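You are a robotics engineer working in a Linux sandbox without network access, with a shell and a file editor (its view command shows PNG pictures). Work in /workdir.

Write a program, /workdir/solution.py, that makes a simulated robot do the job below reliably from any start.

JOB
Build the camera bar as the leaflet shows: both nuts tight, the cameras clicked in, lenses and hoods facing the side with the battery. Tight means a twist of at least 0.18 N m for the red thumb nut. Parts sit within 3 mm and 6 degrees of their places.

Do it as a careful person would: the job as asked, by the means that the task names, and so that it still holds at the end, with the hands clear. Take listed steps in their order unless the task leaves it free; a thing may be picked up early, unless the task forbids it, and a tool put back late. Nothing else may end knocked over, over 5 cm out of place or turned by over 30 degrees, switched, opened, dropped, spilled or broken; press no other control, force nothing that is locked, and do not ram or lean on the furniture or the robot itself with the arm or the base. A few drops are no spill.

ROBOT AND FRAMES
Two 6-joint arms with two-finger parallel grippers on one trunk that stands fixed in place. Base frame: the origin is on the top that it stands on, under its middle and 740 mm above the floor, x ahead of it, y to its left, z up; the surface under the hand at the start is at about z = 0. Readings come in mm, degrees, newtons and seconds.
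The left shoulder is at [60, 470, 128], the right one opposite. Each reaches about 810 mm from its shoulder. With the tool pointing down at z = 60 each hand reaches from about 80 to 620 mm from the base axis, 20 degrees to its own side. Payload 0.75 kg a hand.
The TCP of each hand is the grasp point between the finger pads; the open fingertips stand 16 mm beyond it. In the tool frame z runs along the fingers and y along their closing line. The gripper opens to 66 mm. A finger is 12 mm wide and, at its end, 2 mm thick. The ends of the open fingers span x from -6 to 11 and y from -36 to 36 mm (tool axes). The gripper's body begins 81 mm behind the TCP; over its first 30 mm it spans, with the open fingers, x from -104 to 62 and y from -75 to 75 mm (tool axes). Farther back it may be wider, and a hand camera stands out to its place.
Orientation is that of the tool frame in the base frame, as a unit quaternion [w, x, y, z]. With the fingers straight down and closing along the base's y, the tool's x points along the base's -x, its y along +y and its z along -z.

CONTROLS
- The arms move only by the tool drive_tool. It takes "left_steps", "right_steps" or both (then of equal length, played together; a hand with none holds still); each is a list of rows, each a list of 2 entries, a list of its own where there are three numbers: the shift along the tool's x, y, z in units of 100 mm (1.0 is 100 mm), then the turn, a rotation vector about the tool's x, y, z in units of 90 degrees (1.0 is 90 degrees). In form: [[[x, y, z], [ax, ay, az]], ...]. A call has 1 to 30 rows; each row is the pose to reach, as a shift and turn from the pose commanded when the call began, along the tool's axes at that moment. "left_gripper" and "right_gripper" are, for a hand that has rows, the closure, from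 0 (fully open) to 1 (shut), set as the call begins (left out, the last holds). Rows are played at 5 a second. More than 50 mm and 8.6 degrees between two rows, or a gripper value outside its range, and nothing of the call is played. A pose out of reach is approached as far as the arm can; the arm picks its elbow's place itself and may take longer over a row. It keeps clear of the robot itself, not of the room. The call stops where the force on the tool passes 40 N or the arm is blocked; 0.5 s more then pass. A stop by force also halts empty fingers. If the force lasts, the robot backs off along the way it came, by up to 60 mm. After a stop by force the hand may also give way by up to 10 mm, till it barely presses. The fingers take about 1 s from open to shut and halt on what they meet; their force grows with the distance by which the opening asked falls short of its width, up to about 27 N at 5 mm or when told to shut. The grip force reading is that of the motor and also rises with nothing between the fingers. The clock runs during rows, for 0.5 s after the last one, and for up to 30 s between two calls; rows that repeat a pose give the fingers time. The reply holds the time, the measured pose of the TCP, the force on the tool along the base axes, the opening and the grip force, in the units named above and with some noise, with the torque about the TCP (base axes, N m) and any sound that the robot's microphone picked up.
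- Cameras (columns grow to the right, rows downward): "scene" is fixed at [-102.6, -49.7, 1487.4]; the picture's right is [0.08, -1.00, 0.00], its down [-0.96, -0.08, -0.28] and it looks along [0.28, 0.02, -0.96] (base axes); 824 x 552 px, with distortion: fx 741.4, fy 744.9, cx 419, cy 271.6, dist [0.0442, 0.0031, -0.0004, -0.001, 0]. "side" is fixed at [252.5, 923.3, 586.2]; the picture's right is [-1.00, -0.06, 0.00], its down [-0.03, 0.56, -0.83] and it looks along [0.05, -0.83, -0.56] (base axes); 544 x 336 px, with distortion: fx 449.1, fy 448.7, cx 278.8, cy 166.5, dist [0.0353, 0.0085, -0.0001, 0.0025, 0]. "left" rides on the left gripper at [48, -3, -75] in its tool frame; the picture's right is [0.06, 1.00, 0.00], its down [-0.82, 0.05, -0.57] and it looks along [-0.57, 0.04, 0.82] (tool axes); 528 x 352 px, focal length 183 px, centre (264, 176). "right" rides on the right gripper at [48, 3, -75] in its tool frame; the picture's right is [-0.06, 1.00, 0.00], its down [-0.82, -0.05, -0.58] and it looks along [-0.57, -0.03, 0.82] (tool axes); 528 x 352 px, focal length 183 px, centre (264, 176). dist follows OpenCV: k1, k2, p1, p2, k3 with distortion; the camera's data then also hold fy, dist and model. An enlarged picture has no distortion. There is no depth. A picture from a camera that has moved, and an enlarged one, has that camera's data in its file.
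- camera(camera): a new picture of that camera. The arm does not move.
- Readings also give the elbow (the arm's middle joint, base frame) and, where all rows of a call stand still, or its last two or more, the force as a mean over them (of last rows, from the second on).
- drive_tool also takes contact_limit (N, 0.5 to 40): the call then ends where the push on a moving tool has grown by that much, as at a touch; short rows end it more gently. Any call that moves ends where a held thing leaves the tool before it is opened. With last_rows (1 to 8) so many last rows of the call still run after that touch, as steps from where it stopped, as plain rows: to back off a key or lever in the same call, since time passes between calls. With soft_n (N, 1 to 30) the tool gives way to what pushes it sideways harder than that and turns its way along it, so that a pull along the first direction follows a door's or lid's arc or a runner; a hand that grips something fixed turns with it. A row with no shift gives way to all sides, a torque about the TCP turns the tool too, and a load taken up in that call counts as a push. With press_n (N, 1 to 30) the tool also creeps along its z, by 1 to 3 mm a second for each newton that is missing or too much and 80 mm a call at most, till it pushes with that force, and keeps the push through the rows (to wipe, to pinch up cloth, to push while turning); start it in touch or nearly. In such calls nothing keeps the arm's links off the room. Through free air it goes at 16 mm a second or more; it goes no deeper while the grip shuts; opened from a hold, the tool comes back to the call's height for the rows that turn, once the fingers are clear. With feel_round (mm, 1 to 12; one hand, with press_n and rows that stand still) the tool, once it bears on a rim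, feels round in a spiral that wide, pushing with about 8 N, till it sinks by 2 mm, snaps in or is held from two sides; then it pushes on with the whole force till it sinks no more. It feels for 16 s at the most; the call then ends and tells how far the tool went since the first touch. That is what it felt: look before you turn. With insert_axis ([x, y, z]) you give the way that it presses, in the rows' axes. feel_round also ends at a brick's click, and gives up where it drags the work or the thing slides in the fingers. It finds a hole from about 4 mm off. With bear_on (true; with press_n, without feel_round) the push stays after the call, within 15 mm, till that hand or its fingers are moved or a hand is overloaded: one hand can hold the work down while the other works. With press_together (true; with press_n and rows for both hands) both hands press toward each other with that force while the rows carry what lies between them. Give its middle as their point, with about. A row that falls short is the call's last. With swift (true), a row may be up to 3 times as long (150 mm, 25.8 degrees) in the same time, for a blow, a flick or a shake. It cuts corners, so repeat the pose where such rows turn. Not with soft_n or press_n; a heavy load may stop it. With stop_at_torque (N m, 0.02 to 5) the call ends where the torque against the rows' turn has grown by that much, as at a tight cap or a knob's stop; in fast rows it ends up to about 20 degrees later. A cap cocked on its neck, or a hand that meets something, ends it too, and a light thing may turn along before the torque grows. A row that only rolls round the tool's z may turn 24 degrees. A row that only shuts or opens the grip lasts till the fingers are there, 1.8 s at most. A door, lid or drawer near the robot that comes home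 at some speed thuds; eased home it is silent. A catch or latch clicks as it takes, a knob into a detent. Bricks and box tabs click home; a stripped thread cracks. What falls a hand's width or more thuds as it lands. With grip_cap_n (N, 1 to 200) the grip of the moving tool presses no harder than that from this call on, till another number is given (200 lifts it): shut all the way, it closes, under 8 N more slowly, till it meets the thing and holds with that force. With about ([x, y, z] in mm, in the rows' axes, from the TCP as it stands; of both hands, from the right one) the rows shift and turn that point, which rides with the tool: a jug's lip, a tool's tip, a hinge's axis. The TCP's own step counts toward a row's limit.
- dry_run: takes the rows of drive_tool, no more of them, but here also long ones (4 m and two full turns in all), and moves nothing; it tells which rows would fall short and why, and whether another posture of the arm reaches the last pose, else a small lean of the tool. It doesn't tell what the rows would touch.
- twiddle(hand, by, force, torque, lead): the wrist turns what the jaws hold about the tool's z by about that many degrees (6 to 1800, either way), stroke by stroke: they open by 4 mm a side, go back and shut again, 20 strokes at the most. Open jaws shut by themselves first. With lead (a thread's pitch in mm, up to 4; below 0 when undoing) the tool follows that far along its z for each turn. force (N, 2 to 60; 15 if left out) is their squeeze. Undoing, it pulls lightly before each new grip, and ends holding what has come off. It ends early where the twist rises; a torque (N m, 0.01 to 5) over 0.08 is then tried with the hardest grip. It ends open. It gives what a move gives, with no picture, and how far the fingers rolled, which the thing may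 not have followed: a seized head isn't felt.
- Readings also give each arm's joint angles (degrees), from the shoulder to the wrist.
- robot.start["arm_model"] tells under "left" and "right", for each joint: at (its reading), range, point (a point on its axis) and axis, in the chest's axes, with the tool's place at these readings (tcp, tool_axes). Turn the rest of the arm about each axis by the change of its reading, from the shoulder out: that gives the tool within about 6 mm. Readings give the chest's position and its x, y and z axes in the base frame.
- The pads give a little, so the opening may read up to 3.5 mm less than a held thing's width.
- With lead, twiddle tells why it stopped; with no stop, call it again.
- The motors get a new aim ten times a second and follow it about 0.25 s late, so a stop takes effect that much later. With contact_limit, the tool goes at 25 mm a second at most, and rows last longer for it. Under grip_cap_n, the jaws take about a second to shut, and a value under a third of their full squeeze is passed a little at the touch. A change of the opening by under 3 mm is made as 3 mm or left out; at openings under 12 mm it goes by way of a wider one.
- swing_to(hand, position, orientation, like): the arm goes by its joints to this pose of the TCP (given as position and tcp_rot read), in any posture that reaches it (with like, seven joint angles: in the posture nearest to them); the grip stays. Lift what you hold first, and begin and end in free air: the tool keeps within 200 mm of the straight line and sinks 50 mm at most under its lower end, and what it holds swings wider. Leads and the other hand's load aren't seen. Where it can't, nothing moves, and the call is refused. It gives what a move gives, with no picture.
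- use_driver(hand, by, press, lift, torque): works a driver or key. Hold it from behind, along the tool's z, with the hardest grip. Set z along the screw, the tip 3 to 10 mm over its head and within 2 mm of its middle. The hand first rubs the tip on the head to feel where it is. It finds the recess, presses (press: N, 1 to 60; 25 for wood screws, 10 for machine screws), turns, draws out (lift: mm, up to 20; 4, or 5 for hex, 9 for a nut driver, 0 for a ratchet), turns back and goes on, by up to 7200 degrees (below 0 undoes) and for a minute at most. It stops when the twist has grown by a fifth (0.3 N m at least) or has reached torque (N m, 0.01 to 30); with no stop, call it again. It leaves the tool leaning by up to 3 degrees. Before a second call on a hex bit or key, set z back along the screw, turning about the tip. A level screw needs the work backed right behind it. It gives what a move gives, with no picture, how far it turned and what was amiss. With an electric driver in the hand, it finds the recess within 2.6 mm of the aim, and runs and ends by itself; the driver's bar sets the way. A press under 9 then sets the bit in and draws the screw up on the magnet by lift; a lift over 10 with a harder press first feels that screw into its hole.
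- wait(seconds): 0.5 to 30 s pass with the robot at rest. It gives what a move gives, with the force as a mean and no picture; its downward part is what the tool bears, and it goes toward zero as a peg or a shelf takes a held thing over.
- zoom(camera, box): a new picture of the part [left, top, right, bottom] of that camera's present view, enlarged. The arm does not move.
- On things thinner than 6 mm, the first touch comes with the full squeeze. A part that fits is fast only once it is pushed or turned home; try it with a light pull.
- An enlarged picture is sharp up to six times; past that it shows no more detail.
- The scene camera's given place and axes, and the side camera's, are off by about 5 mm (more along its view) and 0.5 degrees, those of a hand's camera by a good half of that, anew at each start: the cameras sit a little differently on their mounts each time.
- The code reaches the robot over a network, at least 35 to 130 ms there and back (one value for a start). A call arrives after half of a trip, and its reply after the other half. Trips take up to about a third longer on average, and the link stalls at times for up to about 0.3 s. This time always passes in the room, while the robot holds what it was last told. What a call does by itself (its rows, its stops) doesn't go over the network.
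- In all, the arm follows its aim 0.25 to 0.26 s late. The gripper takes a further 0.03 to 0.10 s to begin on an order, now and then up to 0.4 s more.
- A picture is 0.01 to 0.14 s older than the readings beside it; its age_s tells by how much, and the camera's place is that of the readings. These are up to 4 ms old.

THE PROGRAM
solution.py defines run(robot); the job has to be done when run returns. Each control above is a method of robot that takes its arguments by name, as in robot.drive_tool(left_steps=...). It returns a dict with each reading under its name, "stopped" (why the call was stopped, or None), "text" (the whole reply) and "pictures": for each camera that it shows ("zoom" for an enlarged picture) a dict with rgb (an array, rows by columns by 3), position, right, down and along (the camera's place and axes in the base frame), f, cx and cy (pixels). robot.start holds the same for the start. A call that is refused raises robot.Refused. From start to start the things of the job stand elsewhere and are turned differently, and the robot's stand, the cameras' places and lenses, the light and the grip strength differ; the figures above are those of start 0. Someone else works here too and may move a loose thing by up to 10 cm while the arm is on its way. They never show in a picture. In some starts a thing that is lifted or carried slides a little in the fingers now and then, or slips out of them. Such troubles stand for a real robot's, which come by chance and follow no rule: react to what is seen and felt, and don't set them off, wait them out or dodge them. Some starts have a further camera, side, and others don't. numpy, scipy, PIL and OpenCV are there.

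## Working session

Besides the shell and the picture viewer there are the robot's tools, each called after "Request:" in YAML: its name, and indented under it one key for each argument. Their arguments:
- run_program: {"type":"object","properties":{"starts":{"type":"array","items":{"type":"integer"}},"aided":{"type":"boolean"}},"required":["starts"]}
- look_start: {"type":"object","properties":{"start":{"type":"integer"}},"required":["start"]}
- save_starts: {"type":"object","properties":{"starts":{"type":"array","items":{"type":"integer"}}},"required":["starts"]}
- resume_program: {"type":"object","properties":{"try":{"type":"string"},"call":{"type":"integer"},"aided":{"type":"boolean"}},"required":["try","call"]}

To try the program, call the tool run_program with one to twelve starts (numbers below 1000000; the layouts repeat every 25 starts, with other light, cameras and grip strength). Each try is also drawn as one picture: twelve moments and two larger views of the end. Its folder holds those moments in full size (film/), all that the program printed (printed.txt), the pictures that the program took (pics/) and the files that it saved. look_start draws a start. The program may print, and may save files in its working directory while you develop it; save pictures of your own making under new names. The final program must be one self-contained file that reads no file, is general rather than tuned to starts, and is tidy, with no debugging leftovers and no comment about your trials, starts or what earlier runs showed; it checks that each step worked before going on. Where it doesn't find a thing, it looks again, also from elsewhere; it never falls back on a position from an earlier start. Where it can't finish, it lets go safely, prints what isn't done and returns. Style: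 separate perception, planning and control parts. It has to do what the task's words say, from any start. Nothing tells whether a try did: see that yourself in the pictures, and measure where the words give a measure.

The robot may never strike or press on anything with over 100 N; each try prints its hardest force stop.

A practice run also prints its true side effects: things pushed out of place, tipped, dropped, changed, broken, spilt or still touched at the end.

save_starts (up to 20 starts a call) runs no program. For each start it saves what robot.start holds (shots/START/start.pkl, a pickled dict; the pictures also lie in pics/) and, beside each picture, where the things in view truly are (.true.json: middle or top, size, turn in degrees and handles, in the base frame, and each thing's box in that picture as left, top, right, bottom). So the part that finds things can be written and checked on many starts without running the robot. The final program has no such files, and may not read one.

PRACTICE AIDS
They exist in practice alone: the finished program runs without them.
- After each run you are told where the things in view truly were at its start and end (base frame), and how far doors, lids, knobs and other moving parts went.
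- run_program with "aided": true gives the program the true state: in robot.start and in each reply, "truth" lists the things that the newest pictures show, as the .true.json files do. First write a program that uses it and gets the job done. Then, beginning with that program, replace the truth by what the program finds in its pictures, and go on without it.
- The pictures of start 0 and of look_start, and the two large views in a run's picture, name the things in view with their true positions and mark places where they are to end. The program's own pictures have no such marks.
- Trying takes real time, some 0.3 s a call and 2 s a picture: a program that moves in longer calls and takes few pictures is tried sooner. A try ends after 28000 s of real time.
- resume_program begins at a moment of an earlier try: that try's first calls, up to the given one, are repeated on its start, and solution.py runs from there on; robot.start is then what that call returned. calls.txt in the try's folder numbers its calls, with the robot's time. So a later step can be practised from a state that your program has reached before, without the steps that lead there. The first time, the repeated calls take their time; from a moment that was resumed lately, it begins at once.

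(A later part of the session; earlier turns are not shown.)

```bash
cd /workdir; ls; ls src dev; wc -l src/*.py
```

```text
__pycache__
dev
pics
runs
shots
solution.py
src
start0
dev:
a.txt
b.txt
build.sh
calib.pkl
calvals.pkl
data.py
e1.py
e2.py
e3.py
e4.py
e5.py
e6.py
explib.py
mont.py
mosaics.pkl
parts0.py
rows0.pkl
rows31.pkl
t1.py
t10.py
t11.py
t12.py
t13.py
t14.py
t15.py
t16.py
t17.py
t18.py
t19.py
t2.py
t3.py
t4.py
t5.py
t5b.py
t6.py
t7.py
t8.py
t9.py
util.py
world0.pkl
world26.pkl
world27.pkl
world28.pkl
world29.pkl
world30.pkl
world31.pkl
world32.pkl
world33.pkl
world34.pkl
world35.pkl
world36.pkl

src:
a_geometry.py
b_parts.py
c_vision.py
d_calibration.py
e_survey.py
f_world.py
g_planner.py
k_arm.py
  347 src/a_geometry.py
  193 src/b_parts.py
  240 src/c_vision.py
   68 src/d_calibration.py
  163 src/e_survey.py
   86 src/f_world.py
  259 src/g_planner.py
  140 src/k_arm.py
 1496 total
```

```bash
cd /workdir; cat src/a_geometry.py src/b_parts.py
```

```text
"""Builds the camera bar with two arms.

Lengths are in mm, angles in degrees unless a name says otherwise, poses are 4 x 4 matrices.
The file has five parts: geometry, perception, planning, control and the job itself.
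"""
import copy
import itertools

import cv2
import numpy as np
from scipy.sparse.csgraph import dijkstra
from scipy.spatial import ConvexHull
from scipy.spatial.transform import Rotation

HANDS = ("left", "right")
X, Y, Z = np.eye(3)


class Failure(Exception):
    """A step that could not be done."""


# ======================================================================================
# GEOMETRY: poses
# ======================================================================================

def unit(v):
    v = np.asarray(v, float)
    return v / np.maximum(np.linalg.norm(v, axis=-1, keepdims=True), 1e-12)


def shift(x=0.0, y=0.0, z=0.0):
    pose = np.eye(4)
    pose[:3, 3] = x, y, z
    return pose


def turn(axis, degrees):
    """A turn about the x (0), y (1) or z (2) axis."""
    c, s = np.cos(np.radians(degrees)), np.sin(np.radians(degrees))
    i, j = (axis + 1) % 3, (axis + 2) % 3
    pose = np.eye(4)
    pose[i, i], pose[i, j], pose[j, i], pose[j, j] = c, -s, s, c
    return pose


def frame(rotation, position):
    pose = np.zeros(np.shape(rotation)[:-2] + (4, 4))
    pose[..., :3, :3], pose[..., :3, 3], pose[..., 3, 3] = rotation, position, 1.0
    return pose


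def inverse(pose):
    back = np.swapaxes(pose[..., :3, :3], -1, -2)
    return frame(back, -(back @ pose[..., :3, 3:])[..., 0])


def apply(pose, points):
    return np.asarray(points, float) @ pose[:3, :3].T + pose[:3, 3]


def rotation_vector(matrix):
    return np.degrees(Rotation.from_matrix(matrix[:3, :3]).as_rotvec())


def nudged(pose, twist):
    """The pose shifted by twist[:3] and turned about its origin by twist[3:], in its parent's axes."""
    spin = cv2.Rodrigues(np.radians(np.asarray(twist[3:], float)))[0]
    return frame(spin @ pose[:3, :3], pose[:3, 3] + twist[:3])


def twist_between(a, b):
    """The twist for which nudged(a, twist) is b."""
    return np.r_[b[:3, 3] - a[:3, 3], rotation_vector(b[:3, :3] @ a[:3, :3].T)]


def gap_between(a, b):
    """Distance and angle between two poses."""
    twist = twist_between(a, b)
    return np.linalg.norm(twist[:3]), np.linalg.norm(twist[3:])


def doubt_in(pose, spreads):
    """The covariance of a twist with these spreads along and about the pose's own axes."""
    axes = np.kron(np.eye(2), pose[:3, :3])
    return axes @ np.diag(np.square(spreads)) @ axes.T


def yaw_of(pose):
    return np.degrees(np.arctan2(pose[1, 0], pose[0, 0]))


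def tilt_between(a, b):
    """The angle between two directions."""
    return np.degrees(np.arccos(np.clip(unit(a) @ unit(b), -1.0, 1.0)))


# ======================================================================================
# GEOMETRY: shapes
# ======================================================================================

class Shape:
    """A rigid thing: convex solids, which hide and obstruct, and the edges that a picture shows.

    An edge runs from a to b between the faces with the outward normals n1 and n2. A rounded edge
    is given by the axis of its rounding and the radius; one without normals is a rod.
    """

    def __init__(self):
        self.solids, self.corners, self._edges, self._table = [], [], [], None

    def solid(self, points):
        points = np.asarray(points, float)
        planes = ConvexHull(points).equations
        self.solids.append(planes[np.unique(planes.round(4), axis=0, return_index=True)[1]])
        self.corners.append(points)
        return self

    def edge(self, a, b, n1, n2, radius=0.0, weight=1.0):
        self._edges.append(np.r_[a, b, n1, n2, radius, weight])
        return self

    def block(self, low, high):
        return self.solid(list(itertools.product(*zip(low, high))))

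    def outline(self, low, high, radius=0.0, corner=0.0, inward=False, top=1.0, sides=1.0, bottom=0.5):
        """The edges of a box, or of a box-shaped hole; corner is the radius of its upright edges."""
        low, high = np.array(low, float), np.array(high, float)
        sign = -1.0 if inward else 1.0
        corner = max(corner, radius)
        for axis in range(3):
            i, j = [k for k in range(3) if k != axis]
            for si, sj in itertools.product((-1, 1), repeat=2):
                weight = sides if axis == 2 else top if sj > 0 else bottom
                if not weight:
                    continue
                rounding = corner if axis == 2 else radius
                a, b = low.copy(), high.copy()
                a[axis] += radius if axis == 2 else corner
                b[axis] -= radius if axis == 2 else corner
                a[i] = b[i] = (high[i] if si > 0 else low[i]) - sign * si * rounding
                a[j] = b[j] = (high[j] if sj > 0 else low[j]) - (sign if axis == 2 else 1) * sj * rounding
                n2 = np.eye(3)[j] * (sign * sj if axis == 2 else 1 if inward else sj)
                self.edge(a, b, np.eye(3)[i] * sign * si, n2, rounding, weight)
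        return self

    def box(self, low, high, radius=0.0, corner=0.0, **weights):
        inset = 0.3 * np.array([max(corner, radius), max(corner, radius), radius])
        self.block(np.add(low, inset), np.subtract(high, inset))
        return self.outline(low, high, radius, corner, **weights)

    def fence(self, middle, inner, outer, z0, z1, radius=0.0, corner=0.0, bottom=0.5):
        """Four walls round an opening; inner and outer are their half sizes."""
        (x, y), (a, b), (c, d) = middle, inner, outer
        c0, d0 = c - 0.3 * corner, d - 0.3 * corner
        for s in (-1, 1):
            self.block((x + s * a, y - d0, z0), (x + s * c0, y + d0, z1))
            self.block((x - c0, y + s * b, z0), (x + c0, y + s * d0, z1))
        self.outline((x - c, y - d, z0), (x + c, y + d, z1), radius, corner, bottom=bottom)
        return self.outline((x - a, y - b, z0), (x + a, y + b, z1), inward=True, sides=0, bottom=0.5)

    def ring(self, middle, radius, normal=Z, inward=False, weight=1.0, count=12):
        normal = np.asarray(normal, float)
        u = unit(np.cross(normal, X if abs(normal[0]) < 0.9 else Y))
        v = np.cross(normal, u)
        half = radius * np.pi / count * 0.8
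        for angle in np.arange(count) * 2 * np.pi / count:
            out = np.cos(angle) * u + np.sin(angle) * v
            along, point = np.cross(normal, out) * half, middle + radius * out
            self.edge(point - along, point + along, -out if inward else out, normal, 0.0, weight)
        return self

    def rod(self, x, y, radius, z0, z1, weight=1.0):
        angles = np.arange(8) * np.pi / 4
        self.solid([(x + 0.97 * radius * np.cos(a), y + 0.97 * radius * np.sin(a), z)
                    for a in angles for z in (z0, z1)])
        return self.edge((x, y, z0), (x, y, z1), (0, 0, 0), (0, 0, 0), radius, weight)

    def add(self, other, pose):
        """Takes in another shape at a pose."""
        self.solids += [planes @ inverse(pose) for planes in other.solids]
        self.corners += [apply(pose, points) for points in other.corners]
        for row in other.edges:
            self.edge(*apply(pose, row[:6].reshape(2, 3)), *row[6:12].reshape(2, 3) @ pose[:3, :3].T, *row[12:])
        return self

    @property
    def edges(self):
        if self._table is None:
            self._table = np.array(self._edges).reshape(-1, 14)
        return self._table

    @property
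    def points(self):
        return np.vstack(self.corners)

    def hides(self, eye, points):
        """Which of the points cannot be seen from the eye; both are in the shape's frame."""
        hidden = np.zeros(len(points), bool)
        rays = points - eye
        for planes in self.solids:
            start = planes[:, :3] @ eye + planes[:, 3]
            slope = rays @ planes[:, :3].T
            slope[np.abs(slope) < 1e-9] = 1e-9
            reach = -start / slope
            enter = np.where(slope < 0, reach, 0.0).max(axis=1)
            leave = np.where(slope > 0, reach, 1.0).min(axis=1)
            hidden |= np.maximum(enter, 0.0) < np.minimum(leave, 1.0)
        return hidden


class Boxes:
    """Oriented boxes that stand for a body in tests for collisions; the poses may have leading axes."""

    def __init__(self, poses, halves):
        self.poses, self.halves = poses, halves

    @classmethod
    def between(cls, *spans, margin=0.0):
        """Boxes from (low corner, high corner) pairs, grown by the margin."""
        spans = np.array(spans, float)
        return cls(np.array([shift(*middle) for middle in spans.mean(axis=1)]),
                   np.abs(spans[:, 1] - spans[:, 0]) / 2 + margin)

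    @classmethod
    def join(cls, *groups):
        return cls(np.concatenate([g.poses for g in groups], axis=-3), np.concatenate([g.halves for g in groups]))

    def at(self, pose):
        return Boxes(pose[..., None, :, :] @ self.poses, self.halves)

    def __getitem__(self, which):
        return Boxes(self.poses[which], self.halves[which])

    def grown(self, margin):
        return Boxes(self.poses, self.halves + margin)

    def shape(self):
        shape, signs = Shape(), np.array(list(itertools.product((-1, 1), repeat=3)))
        for pose, half in zip(self.poses, self.halves):
            shape.solid(apply(pose, signs * half))
        return shape

    def clearance(self, fixed, enough=30.0):
        """For each placing of these boxes, a lower bound of their distance from the fixed ones, up to enough."""
        poses = self.poses.reshape((-1,) + self.poses.shape[-3:])
        result = np.full(len(poses), enough)
        reach = np.einsum("nkij,kj->nki", np.abs(poses[..., :3, :3]), self.halves) + enough
        low, high = poses[..., :3, 3] - reach, poses[..., :3, 3] + reach
        for pose, half in zip(fixed.poses, fixed.halves):
            extent = np.abs(pose[:3, :3]) @ half
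            n, k = np.nonzero(((low < pose[:3, 3] + extent) & (high > pose[:3, 3] - extent)).all(axis=-1))
            if len(n):
                np.minimum.at(result, n, self._apart(inverse(pose) @ poses[n, k], half, self.halves[k]))
        return result.reshape(self.poses.shape[:-3])

    @staticmethod
    def _apart(poses, a, b):
        """The widest gap along any separating axis between an unturned box a and boxes b at the poses."""
        r, t = poses[:, :3, :3], poses[:, :3, 3]
        size = np.abs(r)
        faces = np.maximum(np.abs(t) - a - np.einsum("nij,nj->ni", size, b),
                           np.abs(np.einsum("nij,ni->nj", r, t)) - b - a @ size)
        i, j = [1, 2, 0], [2, 0, 1]
        edges = (np.abs(t[:, j, None] * r[:, i] - t[:, i, None] * r[:, j])
                 - a[i, None] * size[:, j] - a[j, None] * size[:, i]
                 - b[:, None, i] * size[:, :, j] - b[:, None, j] * size[:, :, i])
        edges = np.where(size < 0.999, edges / np.sqrt(np.maximum(1 - r ** 2, 1e-6)), -np.inf)
        return np.maximum(faces.max(axis=1), edges.max(axis=(1, 2)))


# ======================================================================================
# GEOMETRY: the arms
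# ======================================================================================

class Kinematics:
    """One arm: waist, shoulder, elbow, forearm roll, wrist pitch and tool roll."""

    UPPER_ARM, FOREARM, HAND = np.array([59.55, 0.0, 300.0]), 300.0, 199.7
    LINK_TO_TOOL = np.array([[0.0, 0.0, 1.0], [0.0, 1.0, 0.0], [-1.0, 0.0, 0.0]])
    LOW = np.array([-150.0, -60.0, 22.0, -110.0, 8.0, -166.0])
    HIGH = np.array([150.0, 66.0, 160.0, 110.0, 119.0, 166.0])
    UPPER_BOXES = Boxes.between(((-35, -58, 70), (35, 58, 260)), ((-35, -58, 260), (90, 58, 335)))
    FORE_BOXES = Boxes.between(((-35, -58, -35), (110, 58, 35)), ((110, -42, -42), (335, 42, 42)))
    BASE_BOXES = Boxes.join(*(Boxes.between(((-104, -43, 0), (104, 43, 24)), ((-66, -28, 0), (66, 28, 165)))
                              .at(turn(2, angle)) for angle in (0, 45, 90, 135)))

    def __init__(self, hand, start):
        model = start["arm_model"][hand]
        self.hand = hand
        self.shoulder = np.array(start["chest position"]).round() + model["point"][1]
        sense = np.sign(model["axis"][0][2])
        self.senses = np.array([sense, 1, 1, sense, 1, sense])

    def joints(self, reading):
        return np.array(reading[self.hand + "_joint angles"])[[0, 1, 3, 4, 5, 6]] * self.senses

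    @staticmethod
    def _spin(axis, degrees):
        c, s = np.cos(np.radians(degrees)), np.sin(np.radians(degrees))
        i, j = (axis + 1) % 3, (axis + 2) % 3
        matrix = np.zeros(np.shape(degrees) + (3, 3))
        matrix[..., axis, axis] = 1
        matrix[..., i, i], matrix[..., i, j], matrix[..., j, i], matrix[..., j, j] = c, -s, s, c
        return matrix

    def links(self, q):
        """The poses of the upper arm, the forearm and the tool, for any array of joint angles."""
        q = np.asarray(q, float)
        upper = self._spin(2, q[..., 0]) @ self._spin(1, q[..., 1])
        fore = upper @ self._spin(1, q[..., 2] - 90)
        tool = fore @ self._spin(0, q[..., 3]) @ self._spin(1, q[..., 4]) @ self._spin(0, q[..., 5]) @ self.LINK_TO_TOOL
        elbow = self.shoulder + upper @ self.UPPER_ARM
        tcp = elbow + fore[..., 0] * self.FOREARM + tool[..., 2] * self.HAND
        return frame(upper, self.shoulder), frame(fore, elbow), frame(tool, tcp)

    def forward(self, q):
        return self.links(q)[2]

    def body(self, q, in_hand):
        """The boxes of the arm, with those that ride on the tool."""
        upper, fore, tool = self.links(q)
        return Boxes.join(self.UPPER_BOXES.at(upper), self.FORE_BOXES.at(fore), in_hand.at(tool))

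    def base(self):
        return self.BASE_BOXES.at(shift(*self.shoulder[:2]))

    def solve(self, tool):
        """The joint angles for any array of tool poses; a pose beyond reach gives a stretched elbow."""
        wrist = tool[..., :3, 3] - tool[..., :3, 2] * self.HAND - self.shoulder
        upper, fore = np.linalg.norm(self.UPPER_ARM), self.FOREARM
        crook = np.degrees(np.arctan2(self.UPPER_ARM[0], self.UPPER_ARM[2]))
        span = np.clip(np.linalg.norm(wrist, axis=-1), 20.0, upper + fore - 1e-6)
        rise = np.degrees(np.arctan2(wrist[..., 2], np.hypot(wrist[..., 0], wrist[..., 1])))
        waist = np.degrees(np.arctan2(wrist[..., 1], wrist[..., 0]))
        shoulder = 90 - rise - crook - np.degrees(np.arccos((upper ** 2 + span ** 2 - fore ** 2) / (2 * upper * span)))
        elbow = 180 + crook - np.degrees(np.arccos((upper ** 2 + fore ** 2 - span ** 2) / (2 * upper * fore)))
        forearm = self._spin(2, waist) @ self._spin(1, shoulder + elbow - 90)
        m = np.swapaxes(forearm, -1, -2) @ tool[..., :3, :3] @ self.LINK_TO_TOOL.T
        hand = np.degrees([np.arctan2(m[..., 1, 0], -m[..., 2, 0]), np.arccos(np.clip(m[..., 0, 0], -1, 1)),
                           np.arctan2(m[..., 0, 1], m[..., 0, 2])])
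        return np.stack([waist, shoulder, elbow, *hand], axis=-1)

    def room(self, q):
        """How many degrees the tightest joint has left; below zero where the pose is not to be used."""
        return np.minimum(q - self.LOW, self.HIGH - q).min(axis=-1)


# ======================================================================================
# GEOMETRY: the parts, with z up as they are built in, x along the rail and -y to the front
# ======================================================================================

def foot_shape():
    shape = Shape().box((-125, -66, 0), (125, 66, 14), radius=1.6, corner=8.4)
    for x in STUD_X:
        shape.fence((x, RAIL_Y), (10.6, 10.6), (15.3, 15.3), 14, 40, 0.5, 1.7)
    shape.fence((-60, -30), (50.9, 14.9), (53.55, 17.55), 14, 28, 0.1, 1.0)
    return shape.fence((60, -28), (45.9, 25.9), (48.55, 28.55), 14, 24, 0.1, 1.0)


def upright_shape():
    shape = Shape().box((-10, -10, 0), (10, 10, 100), radius=0.3)
    return shape.rod(0, 0, 2.95, 100, 125.3).ring(np.array([0, 0, 126.0]), 2.3, count=8)


def rail_shape():
    shape = Shape().box((-134, -18, 0), (134, 18, 12), corner=4)
    for x in PEG_X:
        shape.box((x - 6.9, -6.9, 12), (x + 6.9, 6.9, 21), radius=0.3)
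    for x in STUD_X:
        shape.ring(np.array([x, 0, 12.0]), 3.4, inward=True, count=8).ring(np.array([x, 0, 0.0]), 3.4, -Z, True, count=8)
    return shape


def nut_shape():
    shape = Shape().rod(0, 0, 12.8, 6, 14).rod(0, 0, 7.5, 0, 6, weight=0.5)
    shape.ring(np.array([0, 0, 15.0]), 11.9, weight=0.6).ring(np.array([0, 0, 6.0]), 12.7, -Z, weight=0.6)
    shape.ring(np.array([0, 0, 15.0]), 3.1, inward=True, count=8, weight=2).ring(np.zeros(3), 7.5, -Z, weight=0.5)
    return shape.ring(np.zeros(3), 3.1, -Z, True, count=8, weight=2)


def cradle_shape():
    shape = Shape().outline((-29.4, -17.4, 0), (29.4, 17.4, 20), radius=0.3, corner=2.2)
    for low, high in (((26.8, -16.8, 0), (28.8, 16.8, 20)), ((-28.8, 14.75, 0), (28.8, 16.8, 20)),
                      ((7.45, -16.8, 0), (28.8, 16.8, 11)), ((-28.8, 7.45, 0), (28.8, 16.8, 11))):
        shape.block(low, high).block(np.multiply(low, (-1, -1, 1)), np.multiply(high, (-1, -1, 1)))
    shape.outline((-26.8, -14.75, 11), (26.8, 14.75, 20), inward=True, sides=0)
    shape.outline((-7.45, -7.45, 0), (7.45, 7.45, 11), inward=True, sides=0, bottom=0)
    for side in (X, -X, Y, -Y):
        along = np.cross(Z, side)
        shape.edge(7.45 * (side - along), 7.45 * (side + along), -side, -Z)
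    return shape


def camera_shape(lenses=True):
    shape = Shape().box((-26, -14, 0), (26, 14, 62), radius=4.5, bottom=1.0)
    for x, z, radius in LENSES if lenses else ():
        shape.ring(np.array([x, -14.3, z]), radius - 1.0, -Y, inward=True, weight=1.5)
    return shape


def hood_shape():
    a, b, wall, roof = 29.4, 24.75, 2.5, 24.8
    shape = Shape().box((-a, -b, roof), (a, b, 27), bottom=0, sides=0).block((-a, b - wall, 0), (a, b, roof))
    shape.edge((wall - a, -b, roof), (a - wall, -b, roof), -Y, -Z).edge((-a, b, 0), (a, b, 0), Y, -Z)
    shape.edge((wall - a, b - wall, 0), (a - wall, b - wall, 0), -Y, -Z)
    for side in (-1, 1):
        outer, inner = side * a, side * (a - wall)
        shape.block((outer, -b, 0), (inner, b, roof))
        shape.edge((outer, -b, 0), (outer, b, 0), side * X, -Z).edge((inner, -b, 0), (inner, b - wall, 0), -side * X, -Z)
        shape.edge((outer, -b, 0), (outer, -b, 27), side * X, -Y).edge((outer, b, 0), (outer, b, 27), side * X, Y)
        shape.edge((inner, -b, 0), (inner, -b, roof), -side * X, -Y)
    return shape


def tray_shape():
    shape = Shape().block((-138, -143, 0), (138, 143, TRAY_FLOOR - 1))
    return shape.fence((0, 0), (136, 141), (140, 145), TRAY_FLOOR, 14, radius=1.5, corner=6)


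def leaflet_shape():
    lean = shift(z=6) @ turn(1, 30.5)
    shape = Shape().solid(apply(lean, list(itertools.product((0, 3), (-210, 210), (0, 297)))))
    for a, b, out in (((0, -210, 0), (0, 210, 0), -Z), ((0, -210, 297), (0, 210, 297), Z),
                      ((0, -210, 0), (0, -210, 297), -Y), ((0, 210, 0), (0, 210, 297), Y)):
        shape.edge(apply(lean, a), apply(lean, b), -lean[:3, 0], lean[:3, :3] @ out)
    return shape.block((20, -210, 0), (190, 210, 4))


def leaflet_boxes():
    sheet = Boxes.between(((-2, -214, 0), (30, 214, 299))).at(shift(z=6) @ turn(1, 30.5))
    return Boxes.join(sheet, Boxes.between(((40, -214, 0), (195, 214, 60)), ((100, -150, 0), (195, 150, 170))))


def finger_shape(opening):
    """Both fingers in the tool's frame, a little larger than they are, for what they hide."""
    shape = Shape()
    outline = [(-6.5, 17.5, -1.2, 3.5), (10, 17.5, -1.2, 3.5), (-22, -25, 2, 23), (22, -25, 2, 23),
               (-32, -50, 4, 29), (31, -48, 4, 29), (-24, -72, 4, 29), (24, -72, 4, 29)]
    for side in (-1, 1):
        shape.solid([(x, side * (opening / 2 + y), z) for x, z, *faces in outline for y in faces])
    return shape


def gripper_boxes(opening):
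    """The fingers, the bar that carries them, the motor, the cameras and the wrist in the tool's frame."""
    fingers = [((x0, side * (opening / 2 + inner), z0), (x1, side * (opening / 2 + outer), z1)) for side in (-1, 1)
               for x0, x1, inner, outer, z0, z1 in (
                   (-6, 9.5, 0, 4.5, 11, 16), (-8, 11, 0.5, 7, 6, 11), (-10, 12, 1, 10, 0, 6), (-14, 15, 1.5, 15, -10, 0),
                   (-18, 18, 2.5, 20, -20, -10), (-24, 24, 3.5, 26.5, -35, -20), (-30, 30, 5, 27, -62, -35),
                   (-22, 21, 5, 27, -71, -62))]
    return Boxes.between(*fingers, ((-22, -76, -96), (20, 76, -71)), ((-40, -27, -133), (15, 27, -96)),
                         ((-113, -24, -141), (-38, 24, -94)), ((20, -10, -92), (63, 10, -70)),
                         ((-32, -32, -225), (32, 32, -133)))


RAIL_Y, STUD_X, PEG_X, TRAY_FLOOR = 36.0, (-56.0, 56.0), (-110.0, 0.0, 110.0), 4.0
LENSES = ((-7.0, 36.0, 10.0), (13.0, 44.0, 5.5), (13.0, 30.0, 5.5))
HALF_TURN = [np.eye(4), turn(2, 180)]
QUARTER_TURNS = [turn(2, angle) for angle in (0, 90, 180, 270)]
LYING = {"up": np.eye(4), "front": turn(0, 90), "back": turn(0, -90), "over": turn(0, 180),
         "left": turn(1, -90), "right": turn(1, 90)}


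class Kind:
    """A kind of thing: its looks, the turns that leave it the same, how it can lie and the room it takes.

    rests names the usual way to lie first; spans are the corners of its boxes, if one box is too coarse.
    lookalikes are the turns that only its spots tell apart: (point, normal) pairs where it lacks its colour.
    """

    def __init__(self, name, shape, colour, count, symmetries, rests=("up",), spans=None, lookalikes=(), spots=()):
        self.name, self.shape, self.colour, self.count, self.symmetries = name, shape, colour, count, symmetries
        self.spots = np.array(spots, float).reshape(-1, 2, 3)
        edges = shape.edges
        reach = edges[:, 12:13] * np.where(edges[:, 6:9].any(axis=1, keepdims=True), 1, X + Y)
        ends = np.vstack([edges[:, k:k + 3] + side * reach for k in (0, 3) for side in (-1, 1)] + [shape.points])
        self.low, self.high = ends.min(axis=0), ends.max(axis=0)
        self.middle, self.size = (self.low + self.high) / 2, self.high - self.low
        self.boxes = spans if isinstance(spans, Boxes) else Boxes.between(*(spans or [(self.low, self.high)]))
        self.rests = {name: shift(z=self.height(LYING[name]) / 2) @ LYING[name] @ shift(*-self.middle) for name in rests}
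        self.lookalikes = [np.eye(4)] + [shift(*self.middle) @ turn(axis, 180) @ shift(*-self.middle) for axis in lookalikes]

    def height(self, pose):
        return np.abs(pose[2, :3]) @ self.size

    def resting(self, rest, x, y, z, yaw):
        """The pose of the thing lying on the level z with its middle over (x, y)."""
        return shift(x, y, z) @ turn(2, yaw) @ self.rests[rest]

    def alike(self, pose, other):
        """Of the poses that look like this one, the nearest to the other."""
        return max((pose @ s for s in self.symmetries), key=lambda p: np.trace(p[:3, :3].T @ other[:3, :3]))


FOOT = Kind("foot", foot_shape(), "grey", 1, [np.eye(4)], spans=[
    ((-125, -66, 0), (125, 66, 14)), ((-113.6, -47.6, 14), (-6.4, -12.4, 28)), ((11.4, -56.6, 14), (108.6, 0.6, 24)),
    *(((x - 15.3, RAIL_Y - 15.3, 14), (x + 15.3, RAIL_Y + 15.3, 40)) for x in STUD_X)])
TRAY = Kind("tray", tray_shape(), "cork", 2, HALF_TURN, spans=[
    ((-140, -145, 0), (140, 145, TRAY_FLOOR)), *(((136 * s, -145, 0), (140 * s, 145, 15)) for s in (-1, 1)),
    *(((-140, 141 * s, 0), (140, 145 * s, 15)) for s in (-1, 1))])
LEAFLET = Kind("leaflet", leaflet_shape(), "paper", 1, [np.eye(4)], spans=leaflet_boxes())
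HOLDER = Kind("holder", Shape().fence((0, 0), (11, 11), (15, 15), 0, 24), "cork", 2, QUARTER_TURNS)
UPRIGHT = Kind("upright", upright_shape(), "metal", 2, QUARTER_TURNS, ["up", "front"],
               [((-10, -10, 0), (10, 10, 100)), ((-3, -3, 100), (3, 3, 126))])
RAIL = Kind("rail", rail_shape(), "dark", 1, HALF_TURN, ["up", "front", "over"],
            [((-134, -18, 0), (134, 18, 12)), *(((x - 7, -7, 12), (x + 7, 7, 21)) for x in PEG_X)])
NUT = Kind("nut", nut_shape(), "red", 2, [turn(2, angle) for angle in range(0, 360, 15)], ["up", "over", "front"],
           Boxes.join(*(Boxes.between(((-12.6, -5.3, 0), (12.6, 5.3, 15))).at(turn(2, a)) for a in (0, 45, 90, 135))))
CRADLE = Kind("cradle", cradle_shape(), "dark", 3, HALF_TURN, ["up", "over", "front", "left"])
CAMERA = Kind("camera", camera_shape(False), "white", 3, [np.eye(4)], ["front", "up", "left"], lookalikes=(0, 1, 2),
              spots=[((x, -14, z), -Y) for x, z, _ in LENSES])
HOOD = Kind("hood", hood_shape(), "orange", 3, [np.eye(4)], ["up", "over", "back", "front", "left", "right"],
            lookalikes=(2,), spots=[((x, -24.75, 8), -Y) for x in (-12, 0, 12)])
BATTERY = Kind("battery", Shape().box((-50, -14, 0), (50, 14, 64), radius=4.8), "blue", 1, HALF_TURN,
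               ["up", "front", "left"])
RECORDER = Kind("recorder", Shape().box((-45, -25, 0), (45, 25, 28), radius=2.5), "green", 1, HALF_TURN,
                ["up", "front"])
PARTS = [RAIL, HOOD, BATTERY, RECORDER, NUT, CAMERA, CRADLE, UPRIGHT]


class Step:
    """One step of the leaflet: a kind of part, its place in the foot's frame and the steps whose parts carry it.

    depth is how far it goes down from where it first meets them.
    """

    def __init__(self, kind, place, depth, carriers=()):
        self.kind, self.place, self.depth, self.carriers, self.thing = kind, place, depth, list(carriers), None


def leaflet_steps():
    uprights = [Step(UPRIGHT, shift(x, RAIL_Y, 14), 26) for x in STUD_X]
    rail = Step(RAIL, shift(0, RAIL_Y, 114), 26, uprights)
    nuts = [Step(NUT, shift(x, RAIL_Y, 126), 14, [upright]) for x, upright in zip(STUD_X, uprights)]
    cradles = [Step(CRADLE, shift(x, RAIL_Y, 126), 9, [rail]) for x in PEG_X]
    cameras = [Step(CAMERA, cradle.place @ shift(z=11), 9, [cradle]) for cradle in cradles]
    hoods = [Step(HOOD, camera.place @ shift(0, -7.6, 37.2), 25, [camera]) for camera in cameras]
    return [*uprights, rail, *nuts, *cradles, *cameras, *hoods,
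            Step(RECORDER, shift(60, -28, 14), 10), Step(BATTERY, shift(-60, -30, 14), 14)]
```

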